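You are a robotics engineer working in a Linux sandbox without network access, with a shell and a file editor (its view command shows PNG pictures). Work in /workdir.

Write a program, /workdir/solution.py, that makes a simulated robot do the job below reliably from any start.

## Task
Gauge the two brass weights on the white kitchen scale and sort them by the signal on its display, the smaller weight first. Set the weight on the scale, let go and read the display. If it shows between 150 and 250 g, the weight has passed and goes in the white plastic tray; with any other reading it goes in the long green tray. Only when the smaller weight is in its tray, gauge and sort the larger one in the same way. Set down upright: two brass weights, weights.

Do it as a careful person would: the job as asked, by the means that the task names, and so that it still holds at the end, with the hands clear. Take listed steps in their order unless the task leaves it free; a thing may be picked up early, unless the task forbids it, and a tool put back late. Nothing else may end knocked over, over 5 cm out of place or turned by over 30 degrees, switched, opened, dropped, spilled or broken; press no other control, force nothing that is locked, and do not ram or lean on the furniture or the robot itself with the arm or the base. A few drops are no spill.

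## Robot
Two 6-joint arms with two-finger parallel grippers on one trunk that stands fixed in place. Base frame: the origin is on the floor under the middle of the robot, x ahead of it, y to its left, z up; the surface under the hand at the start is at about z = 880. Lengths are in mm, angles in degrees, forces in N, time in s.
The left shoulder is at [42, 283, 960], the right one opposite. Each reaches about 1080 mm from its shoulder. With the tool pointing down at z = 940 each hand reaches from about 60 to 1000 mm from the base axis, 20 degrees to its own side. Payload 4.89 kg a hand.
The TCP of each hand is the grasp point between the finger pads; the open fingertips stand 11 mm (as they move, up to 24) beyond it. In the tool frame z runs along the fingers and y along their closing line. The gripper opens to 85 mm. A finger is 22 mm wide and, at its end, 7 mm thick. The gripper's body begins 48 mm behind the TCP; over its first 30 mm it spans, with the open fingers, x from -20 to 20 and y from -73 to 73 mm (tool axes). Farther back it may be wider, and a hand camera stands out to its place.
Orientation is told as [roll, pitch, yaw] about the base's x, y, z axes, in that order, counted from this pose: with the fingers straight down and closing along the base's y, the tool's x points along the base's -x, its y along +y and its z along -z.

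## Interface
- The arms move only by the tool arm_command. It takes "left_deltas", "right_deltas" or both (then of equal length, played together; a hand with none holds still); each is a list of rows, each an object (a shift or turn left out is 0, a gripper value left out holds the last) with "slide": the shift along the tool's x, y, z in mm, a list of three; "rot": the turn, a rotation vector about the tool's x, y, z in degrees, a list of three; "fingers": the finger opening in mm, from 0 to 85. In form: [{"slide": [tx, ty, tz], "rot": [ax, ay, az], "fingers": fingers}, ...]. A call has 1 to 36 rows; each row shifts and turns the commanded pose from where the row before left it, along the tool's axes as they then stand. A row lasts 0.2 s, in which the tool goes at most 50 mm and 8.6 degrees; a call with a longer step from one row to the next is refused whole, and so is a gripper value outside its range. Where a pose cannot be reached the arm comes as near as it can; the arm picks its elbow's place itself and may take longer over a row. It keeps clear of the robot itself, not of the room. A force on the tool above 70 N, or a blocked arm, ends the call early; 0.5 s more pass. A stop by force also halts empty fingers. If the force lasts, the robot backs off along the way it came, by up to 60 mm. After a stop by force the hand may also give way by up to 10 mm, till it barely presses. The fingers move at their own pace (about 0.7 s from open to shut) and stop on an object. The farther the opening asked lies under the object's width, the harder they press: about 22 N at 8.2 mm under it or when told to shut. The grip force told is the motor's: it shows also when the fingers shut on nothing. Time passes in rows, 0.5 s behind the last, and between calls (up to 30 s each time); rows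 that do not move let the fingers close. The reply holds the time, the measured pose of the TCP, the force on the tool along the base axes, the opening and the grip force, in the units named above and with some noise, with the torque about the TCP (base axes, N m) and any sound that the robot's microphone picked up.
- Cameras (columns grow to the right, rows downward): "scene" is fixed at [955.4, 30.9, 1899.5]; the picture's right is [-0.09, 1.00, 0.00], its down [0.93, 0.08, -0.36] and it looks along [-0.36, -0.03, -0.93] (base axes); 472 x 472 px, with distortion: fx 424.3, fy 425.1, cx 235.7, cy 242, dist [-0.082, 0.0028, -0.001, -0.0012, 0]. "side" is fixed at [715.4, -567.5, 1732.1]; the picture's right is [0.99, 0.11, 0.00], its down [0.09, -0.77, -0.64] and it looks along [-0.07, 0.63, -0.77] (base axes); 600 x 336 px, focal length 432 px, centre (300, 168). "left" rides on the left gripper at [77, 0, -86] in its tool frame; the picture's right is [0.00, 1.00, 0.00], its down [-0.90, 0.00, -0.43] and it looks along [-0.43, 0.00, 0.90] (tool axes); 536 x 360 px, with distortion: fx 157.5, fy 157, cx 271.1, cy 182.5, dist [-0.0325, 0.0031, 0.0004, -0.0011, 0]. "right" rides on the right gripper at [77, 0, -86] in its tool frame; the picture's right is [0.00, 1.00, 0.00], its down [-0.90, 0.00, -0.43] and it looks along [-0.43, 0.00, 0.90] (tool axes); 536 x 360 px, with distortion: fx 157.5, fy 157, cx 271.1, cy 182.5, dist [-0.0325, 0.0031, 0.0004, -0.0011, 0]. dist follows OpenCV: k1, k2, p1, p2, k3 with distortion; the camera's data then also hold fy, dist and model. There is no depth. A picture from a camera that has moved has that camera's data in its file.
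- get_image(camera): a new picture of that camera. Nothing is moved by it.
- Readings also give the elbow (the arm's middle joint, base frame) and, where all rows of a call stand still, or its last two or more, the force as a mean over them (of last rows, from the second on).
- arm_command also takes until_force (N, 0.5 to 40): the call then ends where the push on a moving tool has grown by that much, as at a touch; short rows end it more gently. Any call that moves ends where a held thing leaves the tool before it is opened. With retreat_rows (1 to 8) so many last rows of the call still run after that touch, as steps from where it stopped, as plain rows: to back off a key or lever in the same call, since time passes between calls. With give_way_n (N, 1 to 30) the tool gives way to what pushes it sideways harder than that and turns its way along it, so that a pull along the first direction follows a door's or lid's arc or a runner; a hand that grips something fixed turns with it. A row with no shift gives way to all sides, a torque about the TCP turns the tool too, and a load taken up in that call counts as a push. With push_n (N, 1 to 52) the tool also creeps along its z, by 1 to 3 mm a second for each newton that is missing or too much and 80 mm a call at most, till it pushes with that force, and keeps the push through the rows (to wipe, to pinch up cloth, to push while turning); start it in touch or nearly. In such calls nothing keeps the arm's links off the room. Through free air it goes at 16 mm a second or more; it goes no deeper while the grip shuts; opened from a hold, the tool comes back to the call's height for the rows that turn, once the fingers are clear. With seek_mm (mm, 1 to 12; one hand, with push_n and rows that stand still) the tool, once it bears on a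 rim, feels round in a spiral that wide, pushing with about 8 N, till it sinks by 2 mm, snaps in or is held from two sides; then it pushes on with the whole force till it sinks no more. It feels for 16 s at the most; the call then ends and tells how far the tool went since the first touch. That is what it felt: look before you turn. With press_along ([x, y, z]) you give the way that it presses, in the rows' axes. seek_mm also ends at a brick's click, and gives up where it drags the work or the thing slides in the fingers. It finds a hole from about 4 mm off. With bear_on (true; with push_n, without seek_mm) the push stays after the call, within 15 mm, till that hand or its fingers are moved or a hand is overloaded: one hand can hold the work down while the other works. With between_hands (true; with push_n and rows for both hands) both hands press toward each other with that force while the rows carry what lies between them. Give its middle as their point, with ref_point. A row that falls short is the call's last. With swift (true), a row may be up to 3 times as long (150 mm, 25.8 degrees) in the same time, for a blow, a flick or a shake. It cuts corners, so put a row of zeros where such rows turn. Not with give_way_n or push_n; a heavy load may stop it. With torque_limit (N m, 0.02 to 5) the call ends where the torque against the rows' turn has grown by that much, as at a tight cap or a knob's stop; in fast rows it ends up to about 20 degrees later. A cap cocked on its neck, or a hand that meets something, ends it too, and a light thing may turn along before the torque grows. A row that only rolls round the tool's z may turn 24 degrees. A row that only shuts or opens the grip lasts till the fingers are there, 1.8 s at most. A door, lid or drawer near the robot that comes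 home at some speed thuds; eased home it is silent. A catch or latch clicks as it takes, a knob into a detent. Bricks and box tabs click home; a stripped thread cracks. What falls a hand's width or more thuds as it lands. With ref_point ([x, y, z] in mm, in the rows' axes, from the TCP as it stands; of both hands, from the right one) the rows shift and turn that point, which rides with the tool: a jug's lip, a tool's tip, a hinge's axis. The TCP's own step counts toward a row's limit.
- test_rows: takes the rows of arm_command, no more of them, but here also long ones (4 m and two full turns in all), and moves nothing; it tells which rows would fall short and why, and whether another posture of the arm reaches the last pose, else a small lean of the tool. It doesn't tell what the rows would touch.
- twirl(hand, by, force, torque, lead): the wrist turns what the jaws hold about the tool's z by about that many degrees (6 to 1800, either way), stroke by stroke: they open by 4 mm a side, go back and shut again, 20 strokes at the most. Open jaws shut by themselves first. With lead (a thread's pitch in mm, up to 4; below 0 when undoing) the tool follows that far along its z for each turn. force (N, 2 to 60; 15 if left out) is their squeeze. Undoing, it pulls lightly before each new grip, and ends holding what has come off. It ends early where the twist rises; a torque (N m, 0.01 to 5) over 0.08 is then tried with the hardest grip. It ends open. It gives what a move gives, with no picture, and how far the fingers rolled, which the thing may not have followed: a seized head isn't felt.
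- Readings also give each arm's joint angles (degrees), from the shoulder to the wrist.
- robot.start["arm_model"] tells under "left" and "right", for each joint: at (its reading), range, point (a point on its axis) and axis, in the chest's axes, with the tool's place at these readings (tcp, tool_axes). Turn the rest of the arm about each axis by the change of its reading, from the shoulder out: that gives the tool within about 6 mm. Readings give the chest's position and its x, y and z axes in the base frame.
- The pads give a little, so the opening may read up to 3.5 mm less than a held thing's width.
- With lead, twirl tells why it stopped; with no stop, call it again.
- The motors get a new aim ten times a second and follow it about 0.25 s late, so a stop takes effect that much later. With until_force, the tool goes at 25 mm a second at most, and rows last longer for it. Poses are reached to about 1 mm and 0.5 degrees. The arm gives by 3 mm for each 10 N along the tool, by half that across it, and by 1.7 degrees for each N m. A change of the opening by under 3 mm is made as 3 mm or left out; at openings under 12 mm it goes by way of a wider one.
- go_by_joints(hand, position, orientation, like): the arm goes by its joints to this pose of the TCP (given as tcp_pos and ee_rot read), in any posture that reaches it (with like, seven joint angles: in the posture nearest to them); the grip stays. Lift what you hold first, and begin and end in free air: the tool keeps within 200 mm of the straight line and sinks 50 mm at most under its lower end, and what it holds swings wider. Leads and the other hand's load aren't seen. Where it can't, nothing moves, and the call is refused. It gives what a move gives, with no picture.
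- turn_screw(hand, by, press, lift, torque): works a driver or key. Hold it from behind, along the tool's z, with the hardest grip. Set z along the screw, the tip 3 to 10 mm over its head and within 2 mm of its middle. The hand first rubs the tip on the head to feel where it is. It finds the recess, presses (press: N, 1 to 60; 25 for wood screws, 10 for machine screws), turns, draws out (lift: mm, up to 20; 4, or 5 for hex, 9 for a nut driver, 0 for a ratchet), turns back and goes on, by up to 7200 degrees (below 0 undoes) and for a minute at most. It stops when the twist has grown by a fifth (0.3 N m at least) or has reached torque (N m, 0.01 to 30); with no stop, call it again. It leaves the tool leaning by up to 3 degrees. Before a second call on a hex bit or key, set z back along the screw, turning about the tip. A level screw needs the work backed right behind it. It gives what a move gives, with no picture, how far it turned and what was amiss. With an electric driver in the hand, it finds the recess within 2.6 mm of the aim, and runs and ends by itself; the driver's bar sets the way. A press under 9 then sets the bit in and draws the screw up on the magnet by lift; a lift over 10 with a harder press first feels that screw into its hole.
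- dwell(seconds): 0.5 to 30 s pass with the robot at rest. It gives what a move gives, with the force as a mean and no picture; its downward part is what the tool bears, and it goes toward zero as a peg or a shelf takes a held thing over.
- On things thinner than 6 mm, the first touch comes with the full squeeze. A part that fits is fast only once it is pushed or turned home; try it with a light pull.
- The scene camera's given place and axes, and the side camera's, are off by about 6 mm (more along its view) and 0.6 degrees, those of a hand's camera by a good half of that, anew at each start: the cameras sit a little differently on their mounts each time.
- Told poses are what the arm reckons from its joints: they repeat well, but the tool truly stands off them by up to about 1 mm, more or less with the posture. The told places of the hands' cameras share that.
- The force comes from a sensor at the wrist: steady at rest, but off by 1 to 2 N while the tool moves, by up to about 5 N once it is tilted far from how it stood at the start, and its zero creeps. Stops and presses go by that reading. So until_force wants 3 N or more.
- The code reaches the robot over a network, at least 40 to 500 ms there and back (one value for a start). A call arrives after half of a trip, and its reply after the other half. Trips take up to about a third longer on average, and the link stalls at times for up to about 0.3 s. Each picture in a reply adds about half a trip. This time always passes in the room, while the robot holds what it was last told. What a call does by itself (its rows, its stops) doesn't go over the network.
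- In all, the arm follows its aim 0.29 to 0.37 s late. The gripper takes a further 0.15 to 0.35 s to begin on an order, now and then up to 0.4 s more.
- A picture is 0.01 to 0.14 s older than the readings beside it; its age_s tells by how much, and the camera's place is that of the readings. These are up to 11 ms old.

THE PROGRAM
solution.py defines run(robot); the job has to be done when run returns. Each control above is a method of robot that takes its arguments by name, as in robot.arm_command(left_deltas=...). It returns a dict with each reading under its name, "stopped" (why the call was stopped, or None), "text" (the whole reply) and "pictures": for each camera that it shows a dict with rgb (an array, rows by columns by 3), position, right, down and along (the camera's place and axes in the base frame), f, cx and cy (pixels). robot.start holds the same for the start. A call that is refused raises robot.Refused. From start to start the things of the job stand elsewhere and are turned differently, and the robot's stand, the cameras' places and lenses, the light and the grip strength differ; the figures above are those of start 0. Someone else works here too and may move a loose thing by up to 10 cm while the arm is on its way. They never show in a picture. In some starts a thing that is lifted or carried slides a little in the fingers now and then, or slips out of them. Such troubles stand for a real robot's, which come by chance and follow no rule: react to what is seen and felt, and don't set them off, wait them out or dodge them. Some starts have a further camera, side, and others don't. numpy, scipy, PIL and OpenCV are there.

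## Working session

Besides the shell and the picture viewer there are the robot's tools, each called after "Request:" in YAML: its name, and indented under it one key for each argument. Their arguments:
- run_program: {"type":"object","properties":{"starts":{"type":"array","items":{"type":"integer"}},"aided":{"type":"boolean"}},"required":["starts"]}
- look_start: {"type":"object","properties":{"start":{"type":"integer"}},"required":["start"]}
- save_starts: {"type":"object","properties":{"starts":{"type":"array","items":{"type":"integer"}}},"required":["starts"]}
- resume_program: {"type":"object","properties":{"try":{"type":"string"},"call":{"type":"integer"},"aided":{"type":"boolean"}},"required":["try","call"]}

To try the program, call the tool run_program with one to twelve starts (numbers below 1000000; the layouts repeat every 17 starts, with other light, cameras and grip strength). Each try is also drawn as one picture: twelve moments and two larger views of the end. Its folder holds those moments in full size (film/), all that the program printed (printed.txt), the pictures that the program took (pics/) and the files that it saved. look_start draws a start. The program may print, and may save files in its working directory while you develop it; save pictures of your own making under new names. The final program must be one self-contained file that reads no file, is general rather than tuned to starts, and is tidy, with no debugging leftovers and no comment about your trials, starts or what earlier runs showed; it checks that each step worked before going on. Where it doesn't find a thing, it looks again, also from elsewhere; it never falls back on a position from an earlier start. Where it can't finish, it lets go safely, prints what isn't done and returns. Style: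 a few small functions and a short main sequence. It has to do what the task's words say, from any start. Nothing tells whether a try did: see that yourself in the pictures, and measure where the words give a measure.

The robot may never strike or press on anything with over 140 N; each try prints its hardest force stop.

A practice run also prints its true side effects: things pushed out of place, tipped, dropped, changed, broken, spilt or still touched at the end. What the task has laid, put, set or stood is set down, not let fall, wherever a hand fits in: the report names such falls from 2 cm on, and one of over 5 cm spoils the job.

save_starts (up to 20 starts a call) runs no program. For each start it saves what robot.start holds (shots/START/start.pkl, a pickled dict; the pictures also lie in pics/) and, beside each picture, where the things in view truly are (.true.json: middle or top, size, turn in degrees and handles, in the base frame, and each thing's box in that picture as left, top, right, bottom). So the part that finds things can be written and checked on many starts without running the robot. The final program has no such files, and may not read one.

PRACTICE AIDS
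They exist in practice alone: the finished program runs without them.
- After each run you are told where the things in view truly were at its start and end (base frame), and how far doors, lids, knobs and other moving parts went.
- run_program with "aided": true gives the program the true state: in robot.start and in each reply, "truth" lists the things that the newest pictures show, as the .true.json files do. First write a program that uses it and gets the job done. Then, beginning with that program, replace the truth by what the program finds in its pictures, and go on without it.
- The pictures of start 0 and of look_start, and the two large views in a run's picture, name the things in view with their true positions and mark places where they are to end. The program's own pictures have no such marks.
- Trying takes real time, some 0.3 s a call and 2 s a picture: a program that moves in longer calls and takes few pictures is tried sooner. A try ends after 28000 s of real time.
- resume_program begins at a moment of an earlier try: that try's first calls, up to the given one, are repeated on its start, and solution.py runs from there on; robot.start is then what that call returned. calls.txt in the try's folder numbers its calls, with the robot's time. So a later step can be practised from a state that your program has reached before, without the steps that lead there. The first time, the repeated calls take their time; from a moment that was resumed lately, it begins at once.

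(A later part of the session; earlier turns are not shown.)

View /workdir/dev/m1.png

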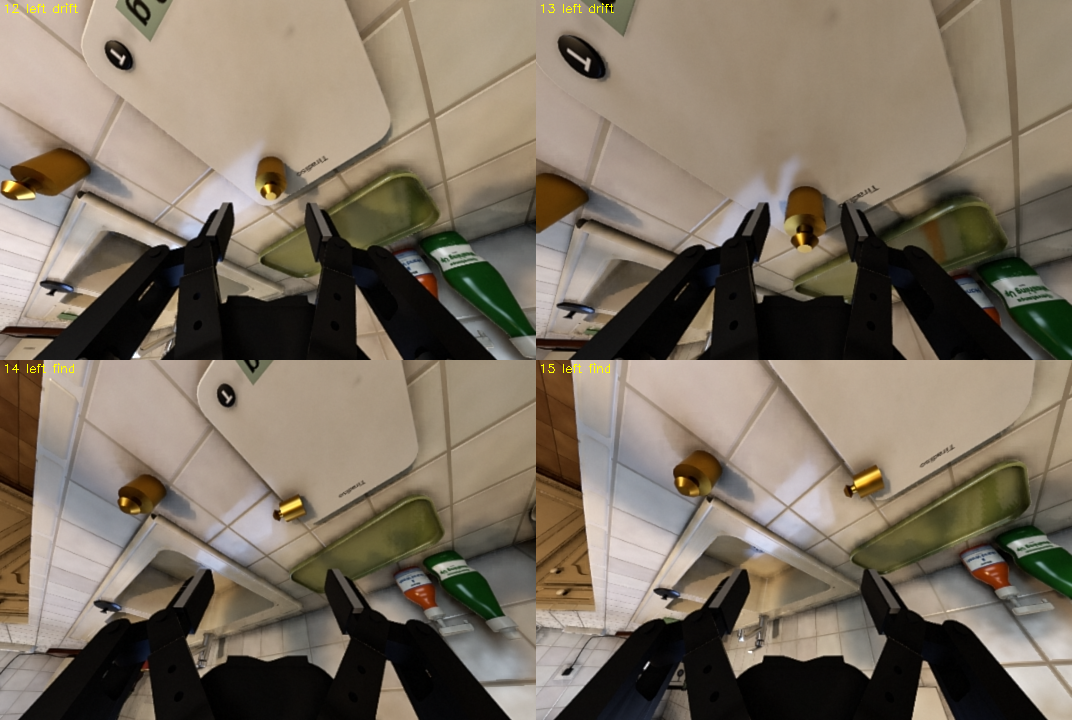

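```bash
cd /workdir && cat -n dev/main.py | cut -c1-200 | sed -n 1,340p
```

```text
     1	"""Gauges two brass weights on a kitchen scale and sorts each into a tray by its reading.
     2	
     3	Lengths are in mm and angles in degrees, in the base frame unless said otherwise.
     4	"""
     5	import re
     6	from collections import namedtuple
     7	
     8	import cv2
     9	import numpy as np
    10	from scipy.spatial.transform import Rotation
    11	
    12	Thing = namedtuple("Thing", "name length width height floor corner least_score")
    13	Place = namedtuple("Place", "at yaw score lying")  # at: under the thing's middle, on its support
    14	Pose = namedtuple("Pose", "at yaw tilt")  # tilt: how far the fingers point ahead, away from the camera
    15	Hold = namedtuple("Hold", "hand weight foot tilt")  # foot: in the tool frame; tilt: sets the weight upright
    16	
    17	SCALE = Thing("kitchen scale", 220, 170, 18, 18, 16, 0.32)
    18	WHITE = Thing("white tray", 200, 140, 40, 4, 16, 0.22)
    19	GREEN = Thing("green tray", 300, 150, 14, 4, 16, 0.2)
    20	SMALL = Thing("smaller weight", 31, 31, 45, None, 15.5, 0.65)
    21	LARGE = Thing("larger weight", 42, 42, 61, None, 21, 0.65)
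    22	BOXES, WEIGHTS = (SCALE, WHITE, GREEN), (SMALL, LARGE)
    23	PASS_FROM, PASS_TO = 150, 250
    24	
    25	# Parts of the scale, from its middle: x runs from the display to the pan.
    26	PAN_X, PAN, PANEL_X, PANEL, BUTTON_Y = 18, (146, 140), -86, (24, 61), -55
    27	# Outlines of a weight's body and knob, as (radius / width, level / height).
    28	PROFILE = ((0.5, 0), (0.5, 0.64), (0.19, 0.71)), ((0.19, 0.79), (0.3, 0.885), (0.145, 1))
    29	SIGNS = "0123456789g-"
    30	FONT = """
    31	...+###+.....+##+.....+####+....++###+.......+##...+######+....+###+...########...++###+....+###++......................
    32	..######+...+###+....+######+..+######+.....+###...+#######...######+.+########+.+##+###+..+######+.....................
    33	.###..###..#####+....###..###..##+..+##.....####...##+.......+##..+##.......+##..##+..+##..##+..###.....................
    34	.##+..+##..+..##+....++...+##..++...+##....##+##...##+.......##+............##+..##+..+##.+##...+##...+###+##+..........
    35	.##+...##.....##+.........###.......+##...+#+.##...##++#++...##..++........+##...###..+##.+##....##+.###++###+..........
    36	.##....##+....##+........+##+.....+###....##..##+..#######+.+#######+.....+##.....######...##+..+##++##+..+##+..........
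    37	.##....##+....##+.......+##+.....+###+...+#+..##+..##+++###.+###++###.....##+.....######+..########++##....##+...+####+.
    38	.##....##.....##+......###+........+###.+##...##+........##++##+..+##+...+##+....##+..+##...+###+##++##....##+...+####+.
    39	.##+..+##.....##+.....###+...........##+##########.......##+.##....##+...###....+##....##+.......##.+##....##+..........
    40	.##+..+##.....##+....+##......+##....##++++++####+.##...+##+.##+..+##+...##+....+##....##+.++...+##.+##+...##+..........
    41	.+##++##+...++###++.+###+++++..###++###.......##+..###++###..+##++###....##+.....##+..+##..###++##+..###++###+..........
    42	..+####+...########++########+.+######+.......##+..+######....+#####+...+##+.....+######+...#####+....####+##+..........
    43	....+++....++++++++..++++++++....++++.........++.....++++.......+++......++........++++......+++........+..##+..........
    44	.....................................................................................................+++...##+..........
    45	.....................................................................................................+##++###...........
    46	......................................................................................................+####+............
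    47	"""
    48	
    49	UP = np.array([0.0, 0.0, 1.0])
    50	COUNTER = 880.0
    51	WHOLE_COUNTER, NEARBY = (np.array([720, 0, COUNTER]), (310, 560)), (140, 140)
    52	TRAVEL_LEVEL, LOOK_LEVEL = COUNTER + 130, COUNTER + 170
    53	BASES = {"left": np.array([60, 420, 0]), "right": np.array([60, -420, 0])}
    54	RESTS = {"left": Pose(np.array([380, 400, 1150]), 0, 0), "right": Pose(np.array([380, -400, 1150]), 0, 0)}
    55	OPEN, FINGER_PLAY = 85, 26
    56	EASY_REACH = 840  # from an arm's base, with the fingers straight down
    57	KNOB_DROP = 45  # how much lower a weight hangs that has slid down to its knob
    58	TRIES = 8
    59	
    60	
    61	class Setback(Exception):
    62	    """A step that did not work out."""
    63	
    64	
    65	# Geometry
    66	
    67	def turn(yaw):
    68	    return Rotation.from_euler("z", yaw, degrees=True).as_matrix()
    69	
    70	
    71	def wrap(angle, period=360):
    72	    return (angle + period / 2) % period - period / 2
    73	
    74	
    75	def ramp(value, low, high):
    76	    return np.clip((value - low) / (high - low), 0, 1)
    77	
    78	
    79	def outside(x, y, length, width, corner=0):
    80	    """Signed distance to the outline of a centred rectangle with round corners."""
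    81	    dx, dy = np.abs(x) - length / 2 + corner, np.abs(y) - width / 2 + corner
    82	    return np.hypot(np.maximum(dx, 0), np.maximum(dy, 0)) + np.minimum(np.maximum(dx, dy), 0) - corner
    83	
    84	
    85	def beside(thing, place, points):
    86	    """Signed level distance from points to a thing's outline."""
    87	    local = (points - place.at) @ turn(place.yaw)
    88	    return outside(local[..., 0], local[..., 1], thing.length, thing.width, thing.corner)
    89	
    90	
    91	def grid(centre, half_x, half_y, step):
    92	    x, y = (np.arange(-(half // step), half // step + 1) * step for half in (half_x, half_y))
    93	    return np.stack(np.broadcast_arrays(x[:, None], y[None, :], 0.0), -1) + centre
    94	
    95	
    96	def tool_axes(yaw, tilt, roll=0):
    97	    return Rotation.from_euler("xyz", [roll, -tilt, yaw], degrees=True).as_matrix() * [-1, 1, -1]
    98	
    99	
   100	def raised(pose, level):
   101	    return pose._replace(at=np.append(pose.at[:2], max(pose.at[2], level)))
   102	
   103	
   104	# Seeing
   105	
   106	class View:
   107	    """A picture with its camera model and its white-balanced colour maps."""
   108	
   109	    def __init__(self, picture, on_hand):
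   110	        self.eye = np.array(picture["position"], float)
   111	        self.axes = np.array([picture[key] for key in ("right", "down", "along")], float)
   112	        self.focal = np.array([picture["f"], picture.get("fy", picture["f"])])
   113	        self.centre = np.array([picture["cx"], picture["cy"]])
   114	        self.dist = np.array(picture.get("dist", np.zeros(5)), float)
   115	        self.grey = np.float32(picture["rgb"]).mean(2)
   116	        log = np.log(cv2.GaussianBlur(np.float32(picture["rgb"]), (0, 0), 0.6) + 4)
   117	        self.light = log.mean(2)
   118	        bright = self.light >= np.percentile(self.light, 65)
   119	        log -= np.median((log - self.light[..., None])[bright], 0)
   120	        red, yellow = log[..., 0] - log[..., 1], log[..., 1] - log[..., 2]
   121	        self.yellow = yellow - 1.5 * red
   122	        self.green = ramp(self.yellow, 0.12, 0.28) * ramp(red, 0.12, 0.04)
   123	        self.warmth = red + yellow
   124	        self.golden = ramp(red, -0.01, 0.05) * ramp(np.exp(log[..., 0]) - np.exp(log[..., 2]), 4, 10)
   125	        self.clear = np.ones_like(red)
   126	        if on_hand:
   127	            gripper = (self.light < np.median(self.light[bright]) - 1.5) | (self.warmth * self.golden > 0.9)
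   128	            gripper[:int(self.centre[1]) - 5] = False
   129	            self.clear[cv2.dilate(np.uint8(gripper), np.ones((7, 7))) > 0] = 0
   130	
   131	    def project(self, points):
   132	        local = (points - self.eye) @ self.axes.T
   133	        x, y = np.moveaxis(np.clip(local[..., :2] / np.maximum(local[..., 2:], 1), -2.5, 2.5), -1, 0)
   134	        k1, k2, p1, p2, k3 = self.dist
   135	        r = x * x + y * y
   136	        gain = 1 + r * (k1 + r * (k2 + r * k3))
   137	        bent = [x * gain + 2 * p1 * x * y + p2 * (r + 2 * x * x), y * gain + 2 * p2 * x * y + p1 * (r + 2 * y * y)]
   138	        return np.stack(bent, -1) * self.focal + self.centre
   139	
   140	    def sample(self, layer, points):
   141	        return cv2.remap(np.float32(layer), np.float32(self.project(points)), None, cv2.INTER_LINEAR)
   142	
   143	    def brass(self, points, step):
   144	        """How much each of a grid of points looks like brass: golden, and warmer than its surroundings."""
   145	        warmth = self.sample(self.warmth, points)
   146	        around = cv2.medianBlur(np.uint8(np.clip(warmth * 100 + 100, 0, 255)), 2 * round(60 / step) + 1) / 100 - 1
   147	        brass = ramp(warmth - around, 0.12, 0.4) * self.sample(self.golden, points)
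   148	        return cv2.morphologyEx(brass, cv2.MORPH_CLOSE, np.ones((2 * round(3 / step) + 1,) * 2))
   149	
   150	
   151	def correlate(layer, pattern):
   152	    return cv2.matchTemplate(np.float32(layer), np.float32(pattern), cv2.TM_CCORR)
   153	
   154	
   155	def peak(score):
   156	    return np.array(np.unravel_index(score.argmax(), score.shape))
   157	
   158	
   159	def edge_directions(light, step, faint):
   160	    slope = np.array(np.gradient(cv2.GaussianBlur(light, (0, 0), 0.7), step))
   161	    return slope / np.sqrt((slope ** 2).sum(0) + faint ** 2)
   162	
   163	
   164	def shadow(eye, parts, middle, step):
   165	    """Convex parts as seen from eye, cast on the plane z = const through middle, on a grid of 121 by 121."""
   166	    shape = np.zeros((121, 121), np.uint8)
   167	    for corners in parts:
   168	        rays = corners - eye
   169	        cast = (eye - middle + rays * (middle[2] - eye[2]) / rays[:, 2:])[:, 1::-1] / step + 60
   170	        cv2.fillConvexPoly(shape, cv2.convexHull(np.int32(cast * 16)), 1, shift=4)
   171	    return shape
   172	
   173	
   174	def mount_error(view, tcp, axes, opening):
   175	    """How far a hand's camera sits from its told place (tool frame), by where it sees the open fingertips."""
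   176	    eye, seen = (view.eye - tcp) @ axes, []
   177	    for side in (-1, 1):
   178	        tip = np.array([0, side * opening / 2, 11])
   179	        pad = tip + np.array([[x, side * y, z] for x in (-11, 11) for y in (0, 6) for z in (0, -25)])
   180	        outline = -np.array(np.gradient(cv2.GaussianBlur(np.float32(shadow(eye, [pad], tip, 0.5)), (0, 0), 0.8)))
   181	        outline *= (outline[1] * side < -0.02) | (outline[1] * side < 0.02) & (outline[0] > 0)
   182	        points = grid(tip, 44, 44, 0.5)
   183	        edges = edge_directions(view.sample(view.light, tcp + points @ axes.T), 0.5, 0.3)
   184	        score = sum(map(correlate, edges, outline)) / np.hypot(*outline).sum()
   185	        if score.max() < 0.6:
   186	            return None
   187	        seen.append(points[tuple(peak(score) + 60)])
   188	    return 11 * UP - eye - (np.mean(seen, 0) - eye) * opening / np.linalg.norm(seen[1] - seen[0])
   189	
   190	
   191	def box_pattern(box, x, y, step):
   192	    """How a box looks from above, as weights on the maps of edges, of green and of what is in sight."""
   193	    def filled(distance):
   194	        return ramp(distance, step / 2, -step / 2)
   195	
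   196	    def edge(distance):
   197	        return filled(distance) / np.hypot(*np.gradient(filled(distance))).sum()
   198	
   199	    def band(low, distance, high):
   200	        strip = filled(distance - high) - filled(distance - low)
   201	        return strip / strip.sum()
   202	
   203	    rim = outside(x, y, box.length, box.width, box.corner)
   204	    if box is WHITE:
   205	        edges, green = edge(rim + 6) - 0.35 * edge(rim - 2), -0.5 * band(-99, rim, -14)
   206	    elif box is GREEN:
   207	        edges, green = 0.5 * edge(rim), 0.7 * (band(-20, rim, 0) - band(2, rim, 20))
   208	    else:
   209	        panel = outside(x - PANEL_X, y, *PANEL)
   210	        button = np.hypot(x - PANEL_X, y - BUTTON_Y) - 9
   211	        edges = 0.2 * edge(panel) + 0.25 * edge(button) - 0.35 * edge(rim + 1)
   212	        green = 0.4 * (band(-99, panel, 0) - band(2, panel, 18) - band(-99, rim, -8))
   213	    return edges, green, -0.4 * band(-8, rim, 2)
   214	
   215	
   216	def match_box(view, box, centre, reach, step=2.5):
   217	    """The best place for a box within reach of centre."""
   218	    size = np.hypot(box.length, box.width) / 2 + 20
   219	    points = grid([*centre[:2], COUNTER + box.height], reach[0] + size, reach[1] + size, step)
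   220	    seen = cv2.erode(view.sample(view.clear, points), np.ones((3, 3)))
   221	    light = view.sample(view.light, points)
   222	    if box is WHITE:
   223	        light = cv2.morphologyEx(light, cv2.MORPH_CLOSE, np.ones((3, 3)))
   224	    slope = edge_directions(light, step, 0.025) * seen
   225	    layers = np.gradient(slope[0], axis=0) + np.gradient(slope[1], axis=1), view.sample(view.green, points) * seen, seen
   226	    patch, places = grid(np.zeros(3), size, size, step), []
   227	    for yaw in np.arange(-180 if box is SCALE else 0, 180, 2.5):
   228	        local = patch @ turn(yaw)
   229	        score = sum(map(correlate, layers, box_pattern(box, local[..., 0], local[..., 1], step)))
   230	        places.append(Place(points[tuple(peak(score) + len(patch) // 2)] - box.height * UP, yaw, score.max(), False))
   231	    return max(places, key=lambda place: place.score)
   232	
   233	
   234	def weight_parts(weight, middle, axis):
   235	    angles = np.linspace(0, 2 * np.pi, 24, endpoint=False)
   236	    ring = np.column_stack([np.cos(angles), np.sin(angles)]) @ np.linalg.svd(axis[None])[2][1:]
   237	    return [np.vstack([middle + axis * weight.height * (level - 0.5) + ring * (weight.width * radius - 1)
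   238	                       for radius, level in part]) for part in PROFILE]
   239	
   240	
   241	def fit_weight(view, weight, spot, lying):
   242	    """Slides a weight's silhouette over the brass around spot; a lying one has its knob toward its yaw."""
   243	    rise = UP * (weight.width if lying else weight.height) / 2
   244	    for slack in (20, 4):
   245	        points = grid(spot + rise, 60 + slack, 60 + slack, 1)
   246	        brass, places = view.brass(points, 1), []
   247	        for yaw in range(-175, 180, 10) if lying else [0]:
   248	            parts = weight_parts(weight, spot + rise, turn(yaw)[:, 0] if lying else UP)
   249	            shape = shadow(view.eye, parts, spot + rise, 1)
   250	            halo = cv2.dilate(shape, np.ones((21, 21))) - shape
   251	            overlap = correlate(brass, shape) / (shape.sum() + correlate(brass, halo))
   252	            places.append(Place(points[tuple(peak(overlap) + 60)] - rise, yaw, overlap.max() - 0.06 * lying, lying))
   253	        best = max(places, key=lambda place: place.score)
   254	        spot = best.at
   255	    return best
   256	
   257	
   258	def match_weights(view, known, centre, reach):
   259	    """The places of the weights within reach of centre: each brass patch is the weight that fits it best."""
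   260	    points = grid([*centre[:2], COUNTER + 30], *reach, 3)
   261	    brass = view.brass(points, 3)
   262	    patches, yellow = (cv2.GaussianBlur(brass * layer, (0, 0), 3.5) for layer in (1, view.sample(view.yellow, points)))
   263	    middles = (patches > 0.35) & (patches == cv2.dilate(patches, np.ones((13, 13)))) & (yellow > -0.08)
   264	    fits = []
   265	    for spot, hue in zip(points[middles], yellow[middles]):
   266	        floors = [box.floor for box in BOXES if box in known and beside(box, known[box], spot) < 5]
   267	        spot[2] = COUNTER + max(floors, default=0)
   268	        guesses = [(weight, fit_weight(view, weight, spot, lying)) for weight in WEIGHTS for lying in (False, True)]
   269	        weight, place = max(guesses, key=lambda fit: fit[1].score)
   270	        fits.append((weight, place._replace(score=place.score - 0.1 * ramp(hue, 0.2, 0))))
   271	    return dict(sorted(fits, key=lambda fit: fit[1].score))
   272	
   273	
   274	def read_sign(view, scale, offset, pitch):
   275	    """The score and the name of the sign that fits best at this offset from the middle of the display."""
   276	    font = np.float32([["#+.".index(dot) for dot in row] for row in FONT.split()])
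   277	    font = cv2.GaussianBlur(cv2.resize(font, None, fx=3, fy=3), (0, 0), 1.2)
   278	    points = grid([-PANEL_X, offset, SCALE.height], 0.8 * pitch + 3.5, 0.5 * pitch + 3.5, pitch / 30)
   279	    patch = view.sample(view.grey, scale.at + points @ turn(scale.yaw + 180).T)
   280	    return max((cv2.matchTemplate(patch, glyph, cv2.TM_CCOEFF_NORMED).max(), sign)
   281	               for glyph, sign in zip(np.hsplit(font, len(SIGNS)), SIGNS))
   282	
   283	
   284	def read_display(view, scale):
   285	    """The grams on the display, or None unless all signs are plain. The text is centred and shrunk to fit."""
   286	    readings = [(0.75, None)]
   287	    for digits in range(1, 5):
   288	        pitch = min(12.2, 52 / (digits + 1.6))
   289	        offsets = (np.append(np.arange(digits), digits + 0.55) - (digits + 0.6) / 2) * pitch
   290	        scores, signs = zip(*(read_sign(view, scale, offset, pitch) for offset in offsets))
   291	        if re.fullmatch(r"(0|-?[1-9]\d*)g", "".join(signs)):
   292	            readings.append((min(scores), int("".join(signs[:-1]))))
   293	    return max(readings, key=lambda reading: reading[0])[1]
   294	
   295	
   296	# The robot
   297	
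   298	class Cell:
   299	    """The robot with its newest readings, and the places where the things were last seen."""
   300	
   301	    def __init__(self, robot):
   302	        self.robot, self.readings, self.known = robot, robot.start, {}
   303	        self.mount_errors = {hand: [] for hand in BASES}
   304	
   305	    def pose(self, hand):
   306	        _, pitch, yaw = self.readings[f"{hand}_ee_rot"]
   307	        return Pose(np.array(self.readings[f"{hand}_tcp_pos"], float), yaw, -pitch)
   308	
   309	    def axes(self, hand):
   310	        roll, pitch, yaw = self.readings[f"{hand}_ee_rot"]
   311	        return tool_axes(yaw, -pitch, roll)
   312	
   313	    def opening(self, hand):
   314	        return self.readings[f"{hand}_grip_width"]
   315	
   316	    def holds(self, hand):
   317	        return self.opening(hand) > 8 and self.readings[f"{hand}_finger_force"] > 5
   318	
   319	    def load(self, hand):
   320	        """Rests for a moment, and tells the downward force on the hand."""
   321	        self.readings = self.robot.dwell(seconds=1)
   322	        return -self.readings[f"{hand}_wrist_force"][2]
   323	
   324	    def command(self, hand, rows, **guard):
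   325	        self.readings = self.robot.arm_command(**{f"{hand}_deltas": rows}, **guard)
   326	        return not self.readings["stopped"]
   327	
   328	    def grip(self, hand, opening):
   329	        if abs(self.opening(hand) - opening) > 3:
   330	            self.command(hand, [{"fingers": opening}])
   331	
   332	    def move(self, hand, goal, step=45, **guard):
   333	        """Moves a hand straight to a pose; tells whether it got there without being stopped."""
   334	        for _ in range(4):
   335	            here = self.pose(hand)
   336	            way, swing = goal.at - here.at, np.subtract(goal[1:], here[1:])
   337	            if np.linalg.norm(way) < 2 and np.linalg.norm(swing) < 1.5:
   338	                return True
   339	            count = int(max(np.linalg.norm(way) / step, np.linalg.norm(swing) / 7)) + 1
   340	            axes = [self.axes(hand)] + [tool_axes(*(here[1:] + swing * (k + 1) / count)) for k in range(count)]
```

```bash
cd /workdir && cat -n dev/main.py | cut -c1-200 | sed -n 340,700p; cat dev/wrap.py; cat dev/ed.py
```

```text
   340	            axes = [self.axes(hand)] + [tool_axes(*(here[1:] + swing * (k + 1) / count)) for k in range(count)]
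   341	            rows = [{"slide": (way / count @ old).tolist(),
   342	                     "rot": Rotation.from_matrix(old.T @ new).as_rotvec(degrees=True).tolist()}
   343	                    for old, new in zip(axes, axes[1:])]
   344	            if not self.command(hand, rows[:36], **guard):
   345	                return False
   346	        return np.linalg.norm(goal.at - self.pose(hand).at) < 5
   347	
   348	    def view(self, camera):
   349	        view = View(self.robot.get_image(camera=camera)["pictures"][camera], camera in BASES)
   350	        if camera in BASES and self.opening(camera) > OPEN - 3:
   351	            error = mount_error(view, self.pose(camera).at, self.axes(camera), self.opening(camera))
   352	            self.mount_errors[camera] += [] if error is None else [error]
   353	        if self.mount_errors.get(camera):
   354	            view.eye += self.axes(camera) @ np.median(self.mount_errors[camera], 0)
   355	        return view
   356	
   357	
   358	def fly(cell, hand, goal, opening=OPEN):
   359	    """Takes an empty hand up, across and down to a pose."""
   360	    cell.move(hand, raised(cell.pose(hand), TRAVEL_LEVEL))
   361	    cell.grip(hand, opening)
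   362	    if not (cell.move(hand, raised(goal, TRAVEL_LEVEL)) and cell.move(hand, goal)):
   363	        raise Setback(f"the {hand} hand did not get to its place")
   364	
   365	
   366	def withdraw(cell, but=None):
   367	    for hand in RESTS:
   368	        if hand != but:
   369	            fly(cell, hand, RESTS[hand])
   370	
   371	
   372	def travel(cell, hand, goal, opening=OPEN):
   373	    withdraw(cell, but=hand)
   374	    fly(cell, hand, goal, opening)
   375	
   376	
   377	# Planning
   378	
   379	def span(hand, *points):
   380	    return max(np.linalg.norm((point - BASES[hand])[:2]) for point in points)
   381	
   382	
   383	def bearing(hand, point):
   384	    return np.degrees(np.arctan2(*(point - BASES[hand])[1::-1]))
   385	
   386	
   387	def nearest_hand(*points):
   388	    return min(BASES, key=lambda hand: span(hand, *points))
   389	
   390	
   391	def lean(distance):
   392	    """The tilt that lets a hand work this far from its arm's base."""
   393	    return float(np.clip((distance - EASY_REACH) / 4.2, 0, 30))
   394	
   395	
   396	def vantage(hand, point):
   397	    """A pose that looks down on a point from one side, which tells a standing weight from a lying one."""
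   398	    distance, yaw = min(span(hand, point), 920), bearing(hand, point)
   399	    at = BASES[hand] + turn(yaw) @ [distance, -np.sign(BASES[hand][1]) * 70, LOOK_LEVEL]
   400	    return Pose(at, yaw, max(lean(distance + 30), 12))
   401	
   402	
   403	def hand_outline(weight):
   404	    """Points on the fingers, shut and opened round a weight, the gripper's body and the camera (tool frame)."""
   405	    shut, wide = weight.width / 2, (weight.width + FINGER_PLAY) / 2
   406	    corners = [(11, shut + 7, 23.5), (11, wide + 8, 19), (11, wide + 15, 0), (14, wide + 25, -25), (20, 73, -48)]
   407	    fingers = [(sx * x, sy * y, z) for x, y, z in corners for sx in (-1, 1) for sy in (-1, 1)]
   408	    return np.array(fingers + [(x, y, -76) for x in (55, 95) for y in (-22, 22)])
   409	
   410	
   411	def merit(known, hand, weight, pose, level):
   412	    """How good a pose is for handling a weight at this level: clear of other things, and within reach."""
   413	    points, gap = pose.at + hand_outline(weight) @ tool_axes(pose.yaw, pose.tilt).T, 15
   414	    for thing, place in known.items():
   415	        top = place.at[2] + thing.height
   416	        if thing is not weight and top > level + 2:
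   417	            aside = beside(thing, place, points)
   418	            aside = np.abs(aside + 4) - 4 if thing in (WHITE, GREEN) else aside
   419	            gap = min(gap, np.maximum(aside, 3 * (points[:, 2] - top)).min())
   420	    wrist = pose.at - 260 * tool_axes(pose.yaw, pose.tilt)[:, 2]
   421	    return gap - 0.3 * max(span(hand, wrist) - EASY_REACH, 0)
   422	
   423	
   424	def plan_grasp(known, hand, weight, tilt):
   425	    """The pose that takes a weight across its axis, with the fingertips just clear of its support."""
   426	    place = known[weight]
   427	    if place.lying:
   428	        ahead = -turn(place.yaw)[:, 0]
   429	        body = place.at + ahead * 0.08 * weight.height
   430	        return Pose(body + 30 * UP - ahead * (30 - weight.width / 2) * np.tan(np.radians(30)), wrap(place.yaw + 180), 30)
   431	    height = 6 + 23.5 * np.cos(np.radians(tilt)) + 11 * np.sin(np.radians(tilt))
   432	    options = []
   433	    for swing in range(-90, 91, 10):
   434	        for lift in (0, 7, 14):
   435	            yaw = bearing(hand, place.at) + swing
   436	            pose = Pose(place.at + UP * (height + lift) - turn(yaw)[:, 0] * 8 * np.sin(np.radians(tilt)), yaw, tilt)
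   437	            options.append((merit(known, hand, weight, pose, place.at[2]) - 0.03 * abs(swing) - 0.6 * lift, pose))
   438	    return max(options, key=lambda option: option[0])[1]
   439	
   440	
   441	def plan_release(known, hold, box):
   442	    """The pose that stands a held weight on the scale's pan, or as near a tray's middle as there is room."""
   443	    place, options = known[box], []
   444	    offsets = [[PAN_X, 0, box.floor]] if box is SCALE else grid(UP * box.floor, box.length / 2 - 40, 20, 20)
   445	    for offset in np.reshape(offsets, (-1, 3)):
   446	        spot = place.at + turn(place.yaw) @ offset
   447	        crowding = sum(max(hold.weight.width / 2 + 10 - beside(other, known[other], spot), 0)
   448	                       for other in WEIGHTS if other is not hold.weight)
   449	        for swing in range(-90, 91, 15):
   450	            yaw = np.clip(wrap(bearing(hold.hand, spot) + swing + 180 * (hold.tilt < 0)), -175, 175)
   451	            pose = Pose(spot - tool_axes(yaw, hold.tilt) @ hold.foot, yaw, hold.tilt)
   452	            cost = crowding + 0.03 * abs(swing) + 0.05 * np.linalg.norm(offset[:2])
   453	            options.append((merit(known, hold.hand, hold.weight, pose, spot[2]) - cost, pose))
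   454	    return max(options, key=lambda option: option[0])[1]
   455	
   456	
   457	def stands_in(known, weight, box):
   458	    x, y, _ = (known[weight].at - known[box].at) @ turn(known[box].yaw)
   459	    inside = -outside(x - PAN_X, y, *PAN) if box is SCALE else -beside(box, known[box], known[weight].at)
   460	    return inside > weight.width / 2 + 5 and not known[weight].lying
   461	
   462	
   463	# Finding
   464	
   465	def agree(place, other, slack):
   466	    return np.linalg.norm(place.at - other.at) < slack and abs(wrap(place.yaw - other.yaw, 180)) < 8
   467	
   468	
   469	def notice(cell, view, thing, centre, reach=NEARBY):
   470	    """Looks for a thing in a view and notes its place. A faint box counts if it is where it was seen before."""
   471	    if thing in WEIGHTS:
   472	        places = match_weights(view, cell.known, centre, reach)
   473	        seen = {weight: place for weight, place in places.items()
   474	                if place.score >= weight.least_score + (0 if weight is thing else 0.15)}
   475	    else:
   476	        place = match_box(view, thing, centre, reach)
   477	        again = thing in cell.known and agree(place, cell.known[thing], 30)
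   478	        seen = {thing: place} if place.score >= thing.least_score / (2 if again else 1) else {}
   479	    cell.known.update(seen)
   480	    return thing in seen
   481	
   482	
   483	def overview(cell):
   484	    """Draws both arms back and notes what the scene camera shows; returns the things it saw."""
   485	    withdraw(cell)
   486	    view = cell.view("scene")
   487	    return [thing for thing in BOXES + WEIGHTS if notice(cell, view, thing, *WHOLE_COUNTER)]
   488	
   489	
   490	def clues(cell, thing):
   491	    """Where a thing may be: at its last place, or where the scene camera or a hand along the counter sees it."""
   492	    if thing in cell.known:
   493	        yield cell.known[thing].at
   494	    if thing in overview(cell):
   495	        yield cell.known[thing].at
   496	    for tilt in (15, 40):
   497	        for hand, y in (("left", 360), ("left", 120), ("right", -120), ("right", -360)):
   498	            travel(cell, hand, Pose(np.array([560 + 2 * tilt, y, LOOK_LEVEL + 60]), 0, tilt))
   499	            if notice(cell, cell.view(hand), thing, *WHOLE_COUNTER):
   500	                yield cell.known[thing].at
   501	
   502	
   503	def find(cell, thing, *also_reach):
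   504	    """Sees a thing from near with the hand that best reaches it and these points; returns that hand."""
   505	    for clue in clues(cell, thing):
   506	        hand = nearest_hand(clue, *also_reach)
   507	        travel(cell, hand, vantage(hand, clue))
   508	        view = cell.view(hand)
   509	        for box in BOXES:
   510	            if thing in WEIGHTS and beside(box, cell.known[box], clue) < 100:
   511	                notice(cell, view, box, cell.known[box].at)
   512	        if notice(cell, view, thing, clue):
   513	            return hand
   514	    raise Setback(f"the {thing.name} was not found")
   515	
   516	
   517	def survey(cell):
   518	    seen = overview(cell)
   519	    for thing in BOXES + WEIGHTS:
   520	        if thing in BOXES or thing not in seen:
   521	            find(cell, thing)
   522	
   523	
   524	# Handling
   525	
   526	def drift(cell, hand, weight, limit):
   527	    """Looks at a weight again, and tells how far it is from where it was last seen."""
   528	    before = cell.known[weight]
   529	    now = fit_weight(cell.view(hand), weight, before.at, before.lying)
   530	    if now.score < 0.55 or np.linalg.norm(now.at - before.at) > limit:
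   531	        raise Setback(f"the {weight.name} is no longer where it was")
   532	    cell.known[weight] = before._replace(at=now.at)
   533	    return now.at - before.at
   534	
   535	
   536	def pick(cell, hand, weight, grasp):
   537	    """Shuts a hand on a weight, after a look from just above it and one from beside it."""
   538	    above = cell.known[weight].at[2] + weight.height + 35
   539	    travel(cell, hand, raised(grasp, above), weight.width + FINGER_PLAY)
   540	    grasp = grasp._replace(at=grasp.at + drift(cell, hand, weight, 15))
   541	    place = cell.known[weight]
   542	    if not (cell.move(hand, raised(grasp, above)) and cell.move(hand, grasp, step=5, until_force=6)):
   543	        raise Setback(f"the fingers did not get round the {weight.name}")
   544	    drift(cell, hand, weight, 7)
   545	    cell.grip(hand, 0)
   546	    if not cell.holds(hand) or abs(cell.opening(hand) - weight.width) > 4:
   547	        cell.grip(hand, weight.width + FINGER_PLAY)
   548	        raise Setback(f"the fingers did not shut on the {weight.name}")
   549	    foot = place.at + (UP * weight.width - turn(place.yaw)[:, 0] * weight.height) / 2 * place.lying
   550	    return Hold(hand, weight, (foot - cell.pose(hand).at) @ cell.axes(hand), grasp.tilt - 90 * place.lying)
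   551	
   552	
   553	def check_hold(cell, hold):
   554	    """Rests for a moment to feel that the weight is still in the hand; tells the load on the hand."""
   555	    load = cell.load(hold.hand)
   556	    if not cell.holds(hold.hand):
   557	        cell.known[hold.weight] = Place(np.append(cell.pose(hold.hand).at[:2], COUNTER), 0, 0, False)
   558	        raise Setback(f"the {hold.weight.name} slipped out of the fingers")
   559	    return load
   560	
   561	
   562	def carry(cell, hold, goal, extra=0):
   563	    """Takes a held weight to above a pose, so high that it would clear everything even if it slid to its knob."""
   564	    hand, path = hold.hand, np.linspace(cell.pose(hold.hand).at, goal.at, 30)
   565	    tops = [place.at[2] + thing.height for thing, place in cell.known.items()
   566	            if thing is not hold.weight and beside(thing, place, path).min() < 50]
   567	    level = max(tops + [COUNTER + SCALE.height]) + KNOB_DROP + extra - (tool_axes(0, hold.tilt) @ hold.foot)[2]
   568	    for _ in range(4):
   569	        slid = KNOB_DROP * (cell.opening(hand) < hold.weight.width - 5)
   570	        if (cell.move(hand, raised(cell.pose(hand), level + slid), step=15)
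   571	                and cell.move(hand, raised(goal, level + slid), step=25) and cell.holds(hand)):
   572	            return
   573	        check_hold(cell, hold)
   574	    raise Setback(f"the {hold.weight.name} could not be carried on")
   575	
   576	
   577	def bring(cell, hold, box):
   578	    """Carries a weight over a box until that is seen to be still in its place; returns the pose for letting go."""
   579	    for extra in (0, 30, 30, 70, 70):
   580	        before, release = cell.known[box], plan_release(cell.known, hold, box)
   581	        carry(cell, hold, release, extra)
   582	        if notice(cell, cell.view(hold.hand), box, before.at) and agree(cell.known[box], before, 15):
   583	            return release
   584	    raise Setback(f"the {box.name} is no longer where it was")
   585	
   586	
   587	def lower(cell, hand, goal):
   588	    """Lowers a hand until it touches, a little past this pose at the most, and presses lightly."""
   589	    cell.move(hand, goal._replace(at=goal.at - 8 * UP), step=2.5, until_force=4)
   590	    cell.command(hand, [{"slide": (-1.5 * UP @ cell.axes(hand)).tolist()}])
   591	
   592	
   593	def set_down(cell, hold, release):
   594	    """Lets go of a weight once it is borne from below."""
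   595	    hanging = check_hold(cell, hold)
   596	    for _ in range(4):
   597	        lower(cell, hold.hand, release)
   598	        if check_hold(cell, hold) < hanging - 1.2:
   599	            cell.grip(hold.hand, hold.weight.width + FINGER_PLAY)
   600	            cell.known[hold.weight] = Place(release.at + tool_axes(release.yaw, release.tilt) @ hold.foot, 0, 0, False)
   601	            return
   602	    raise Setback(f"the {hold.weight.name} met no support")
   603	
   604	
   605	def transfer(cell, hand, weight, box):
   606	    """Moves a weight to a box. If it cannot be set down there, it is put back and the box is looked for."""
   607	    origin = cell.known[weight].at
   608	    grasp = plan_grasp(cell.known, hand, weight, lean(span(hand, origin, cell.known[box].at)))
   609	    hold = pick(cell, hand, weight, grasp)
   610	    try:
   611	        set_down(cell, hold, bring(cell, hold, box))
   612	    except Setback:
   613	        if cell.holds(hand):
   614	            back = Pose(origin - tool_axes(grasp.yaw, hold.tilt) @ hold.foot, grasp.yaw, hold.tilt)
   615	            carry(cell, hold, back)
   616	            set_down(cell, hold, back)
   617	            find(cell, box)
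   618	        raise
   619	
   620	
   621	def deliver(cell, weight, box):
   622	    """Sets a weight down in a box and sees that it stands there. One that lies is first stood up on the scale."""
   623	    for _ in range(TRIES):
   624	        try:
   625	            hand = find(cell, weight, cell.known[box].at)
   626	            transfer(cell, hand, weight, SCALE if cell.known[weight].lying else box)
   627	            hand = find(cell, weight, cell.pose(hand).at)
   628	            if stands_in(cell.known, weight, box):
   629	                return hand
   630	        except Setback as setback:
   631	            print(f"Setback: {setback}.")
   632	            if any(map(cell.holds, BASES)):
   633	                raise
   634	    raise Setback(f"the {weight.name} could not be stood in place on the {box.name}")
   635	
   636	
   637	def gauge(cell, weight):
   638	    """Sets a weight on the scale and returns the grams that two looks at the display agree on."""
   639	    for _ in range(3):
   640	        hand, readings = deliver(cell, weight, SCALE), []
   641	        for offset in ((0, 0, 108), (-15, 0, 108), (-15, 35, 108), (-15, -35, 108), (-45, 0, 108), (15, 0, 130)):
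   642	            scale = cell.known[SCALE]
   643	            at = scale.at + turn(scale.yaw) @ offset
   644	            travel(cell, hand, Pose(at, np.clip(scale.yaw, -175, 175), lean(span(hand, at))))
   645	            view = cell.view(hand)
   646	            if notice(cell, view, SCALE, scale.at) and notice(cell, view, weight, at):
   647	                if [other for other in WEIGHTS if stands_in(cell.known, other, SCALE)] != [weight]:
   648	                    break
   649	                grams = read_display(view, cell.known[SCALE])
   650	                if grams is not None and grams in readings:
   651	                    return grams
   652	                readings.append(grams)
   653	    raise Setback(f"the display could not be read with the {weight.name} alone on the scale")
   654	
   655	
   656	def check(cell, trays):
   657	    """Takes a last look with the hands clear, and puts back a weight that has left its tray."""
   658	    seen = overview(cell)
   659	    for weight, tray in trays.items():
   660	        if not (weight in seen and tray in seen and stands_in(cell.known, weight, tray)):
   661	            find(cell, tray)
   662	            find(cell, weight)
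   663	            if not stands_in(cell.known, weight, tray):
   664	                deliver(cell, weight, tray)
   665	    withdraw(cell)
   666	
   667	
   668	def give_up(cell):
   669	    """Sets down what a hand still holds and draws the arms back."""
   670	    try:
   671	        for hand in filter(cell.holds, BASES):
   672	            here = cell.pose(hand)
   673	            lower(cell, hand, here._replace(at=np.append(here.at[:2], COUNTER + 30)))
   674	            cell.grip(hand, LARGE.width + FINGER_PLAY)
   675	        withdraw(cell)
   676	    except (Setback, cell.robot.Refused) as trouble:
   677	        print(f"The hands are not clear: {trouble}.")
   678	
   679	
   680	def run(robot):
   681	    cell, trays = Cell(robot), {}
   682	    try:
   683	        survey(cell)
   684	        for weight in WEIGHTS:
   685	            grams = gauge(cell, weight)
   686	            tray = WHITE if PASS_FROM <= grams <= PASS_TO else GREEN
   687	            deliver(cell, weight, tray)
   688	            trays[weight] = tray
   689	            print(f"The {weight.name} read {grams} g and stands in the {tray.name}.")
   690	        check(cell, trays)
   691	    except (Setback, robot.Refused) as trouble:
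   692	        undone = [f"sorting the {weight.name}" for weight in WEIGHTS if weight not in trays] or ["the last check"]
   693	        print(f"Not done: {' and '.join(undone)}; {trouble}.")
   694	        give_up(cell)


# ---- development wrapper ----
import pickle, time
_NAME = {SMALL: 'two hundred gram weight', LARGE: 'five hundred gram weight'}
def _true(T):
    K = {}
    if 'kitchen scale pan top' in T:
        t = T['kitchen scale pan top']; yaw = t['yaw'] + 90; K[SCALE] = Place(np.array([*t['top'][:2], 880.]) - turn(yaw)[:, 0] * 18, yaw, 1, False)
    for b, n in ((WHITE, 'tablet tub top'), (GREEN, 'sponge dish top')):
        if n in T: K[b] = Place(np.array([*T[n]['top'][:2], 880.]), T[n]['yaw'], 1, False)
    for w, n in _NAME.items():
        if n in T: K[w] = Place(np.array([*T[n]['centre'][:2], T[n]['foot_top_z'][0]]), 0, 1, T[n]['tilt'] > 45)
    return K
class _Spy:
    def __init__(s, robot):
        s.r = robot; s.Refused = robot.Refused; s.start = robot.start; s.T = {}; s.log = []; s.now = robot.start; s.lines = []; s.note(robot.start)
    def note(s, rep):
        for t in rep.get('truth') or []: s.T[t['name'] + ('' if 'centre' in t else ' top')] = t
        if 'left_tcp_pos' in rep: s.now = rep
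        return rep
    def say(s, *a): s.lines.append(f"{s.now['time_s']:.0f} " + ' '.join(map(str, a)))
    def arm_command(s, **k):
        rep = s.note(s.r.arm_command(**k)); h = 'left' if 'left_deltas' in k else 'right'
        s.say('arm', h, len(k[h + '_deltas']), rep[h + '_tcp_pos'], rep[h + '_ee_rot'], 'F', rep[h + '_wrist_force'], 'w', rep[h + '_grip_width'], rep[h + '_finger_force'], rep['stopped'] or '')
        return rep
    def dwell(s, **k):
        rep = s.note(s.r.dwell(**k)); s.say('dwell', [(rep[h + '_wrist_force'][2], rep[h + '_grip_width']) for h in BASES]); return rep
    def get_image(s, camera):
        import sys
        rep = s.note(s.r.get_image(camera=camera)); tag = sys._getframe(2).f_code.co_name
        s.log.append(dict(tag=tag, cam=camera, pic=rep['pictures'][camera], truth=pickle.loads(pickle.dumps(s.T)), now={k: v for k, v in s.now.items() if k not in ('pictures', 'truth', 'text')}))
        s.say('pic', len(s.log) - 1, camera, tag); return rep
_spy = None
def _tell(kind, thing, p):
    K = _true(_spy.T); e = ''
    if thing in K: e = f"err {(p.at - K[thing].at).round().tolist()} {wrap(p.yaw - K[thing].yaw, 360 if thing is SCALE else 180) if thing in BOXES else K[thing].lying}"
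    _spy.say('  see', kind, thing.name, p.at.round().tolist(), p.yaw, f"{p.score:.2f}", 'LYING' if p.lying else '', e)
_mb, _mw, _fw, _rd, _run = match_box, match_weights, fit_weight, read_display, run
def match_box(view, box, *a):
    p = _mb(view, box, *a); _tell('box', box, p); return p
def match_weights(*a):
    r = _mw(*a)
    for w, p in r.items(): _tell('weight', w, p)
    return r
def fit_weight(view, w, *a):
    import sys
    p = _fw(view, w, *a)
    if sys._getframe(1).f_code.co_name == 'drift': _tell('drift', w, p)
    return p
def read_display(*a):
    r = _rd(*a); _spy.say('  read', r); return r
def run(robot):
    global _spy
    _spy = _Spy(robot)
    try: _run(_spy)
    finally:
        pickle.dump(_spy.log, open('log.pkl', 'wb')); open('trace.txt', 'w').write('\n'.join(_spy.lines) + '\n')
s=open('dev/main.py').read()
def rep(a,b):
    global s
    assert s.count(a)==1,(s.count(a),a); s=s.replace(a,b)
def span(a,b,new):
    global s
    i=s.index(a); j=s.index(b,i); s=s[:i]+new+s[j:]
def save(): open('dev/main.py','w').write(s)
```

```bash
cd /workdir && ls runs | tr '\n' ' '; echo; for d in runs/01[123]_*; do if grep -q "left the tool" $d/trace.txt; then echo == $d; grep -n -B4 -A7 "left the tool" $d/trace.txt | cut -c1-190; fi; done
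```

```text
002_start0 006_start1 006_start2 006_start3 006_start4 006_start5 006_start6 006_start7 006_start8 007_start2 008_start1 008_start4 009_start3 010_start0 011_start0 011_start2 012_start1 012_start3 012_start4 012_start5 012_start6 012_start7 012_start8 012_start9 013_start10 013_start11 013_start12 013_start13 013_start14 013_start15 013_start16 
== runs/013_start10
120-137 arm right 14 [486.2, -364.3, 910.2] [-0.3, -0.1, 7.8] F [-0.2, 0.6, 0.2] w 68.4 0.1 
121-137 pic 20 right drift
122-137   see drift larger weight [485.0, -364.0, 880.0] 0 0.91  err [-3.0, 0.0, 0.0] False
123-140 arm right 1 [486.0, -364.4, 910.3] [-0.3, 0.1, 7.8] F [0.3, 0.1, -0.3] w 41.6 32.0 
124:141 arm right 5 [486.1, -364.7, 970.3] [0.1, 0.0, 7.8] F [-0.3, 0.4, -0.1] w 0.0 11.9 stopped in row 5 (right hand): the held thing left the tool; the commanded pose is now the measured 
125-143 dwell [(0.1, 85.3), (-0.5, 0.0)]
126-144 arm right 1 [485.8, -365.0, 1010.4] [0.1, -0.1, 7.8] F [-0.4, 0.3, -0.1] w 0.0 26.0 
127-146 arm right 1 [486.0, -364.7, 1010.4] [0.1, 0.0, 7.8] F [-0.2, 0.2, -0.3] w 84.8 0.1 
128-147 arm right 2 [476.9, -295.3, 1049.9] [-0.1, -11.9, 7.6] F [-0.2, 0.1, -0.1] w 84.8 0.0 
129-147 pic 21 right find
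130-147   see box kitchen scale [618.0, -228.0, 880.0] 0.0 0.13  err [-2.0, -2.0, 0.0] 0.0
131-147   see weight smaller weight [609.0, -466.0, 880.0] 45 0.12 LYING err [23.0, -636.0, -4.0] False
== runs/013_start13
34-37 arm left 11 [620.7, 248.7, 909.6] [0.2, 0.2, -17.5] F [0.2, 0.6, 0.5] w 57.4 0.2 
35-37 pic 6 left drift
36-37   see drift smaller weight [620.0, 250.0, 880.0] 0 0.90  err [-1.0, 1.0, 0.0] False
37-39 arm left 1 [620.7, 248.8, 909.7] [0.2, 0.1, -17.5] F [0.4, 0.8, 0.7] w 30.4 25.2 
38:41 arm left 6 [619.5, 249.0, 988.4] [-0.2, -0.2, -17.5] F [-0.4, 0.1, 0.3] w 0.0 21.0 stopped in row 6 (left hand): the held thing left the tool; the commanded pose is now the measured on
39-43 dwell [(0.4, 0.0), (-0.1, 85.1)]
40-44 arm left 1 [619.7, 249.2, 1009.7] [-0.2, -0.1, -17.5] F [-0.3, 0.5, 0.4] w 0.0 21.0 
41-45 arm left 1 [619.7, 249.1, 1009.7] [-0.2, -0.1, -17.5] F [-0.4, 0.4, 0.4] w 85.1 0.2 
42-46 arm left 2 [598.9, 181.6, 1050.4] [0.3, -12.1, -17.0] F [-0.1, 0.6, -0.1] w 85.1 0.1 
43-46 pic 7 left find
44-46   see box white tray [735.0, 188.0, 880.0] 90.0 0.22  err [-8.0, -4.0, 0.0] -2.0
45-46   see weight smaller weight [626.0, 250.0, 880.0] 0 0.87  err [-0.0, -3.0, 0.0] False
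== runs/013_start16
78-88 arm left 10 [730.6, -159.8, 929.1] [-0.1, -11.4, -41.3] F [0.4, 0.6, 0.3] w 57.3 0.1 
79-88 pic 13 left drift
80-88   see drift smaller weight [731.0, -160.0, 898.0] 0 0.84  err [-2.0, 2.0, 0.0] False
81-90 arm left 1 [730.6, -159.8, 929.3] [-0.1, -11.5, -41.2] F [0.1, 1.0, 0.9] w 30.3 27.4 
82:92 arm left 5 [730.8, -159.8, 996.2] [-0.1, -11.5, -41.2] F [0.3, 0.5, 0.1] w 0.0 22.5 stopped in row 5 (left hand): the held thing left the tool; the commanded pose is now the measured o
83-94 dwell [(0.2, 0.0), (0.3, 85.2)]
84-94 arm left 1 [730.5, -159.7, 1010.1] [-0.1, -11.5, -41.2] F [0.1, 0.9, 0.5] w 0.0 22.2 
85-96 arm left 1 [730.5, -159.7, 1010.1] [-0.1, -11.5, -41.2] F [0.0, 0.9, 0.3] w 84.9 0.1 
86-98 arm left 2 [685.0, -213.2, 1050.4] [0.3, -18.4, -40.9] F [0.1, 0.8, 0.6] w 84.9 0.0 
87-98 pic 14 left find
88-98   see box kitchen scale [530.0, -95.0, 880.0] 90.0 0.18  err [-140.0, 32.0, 0.0] 90.0
89-98   see weight smaller weight [719.0, -210.0, 898.0] -105 0.78 LYING err [-3.0, 1.0, 3.0] True
```

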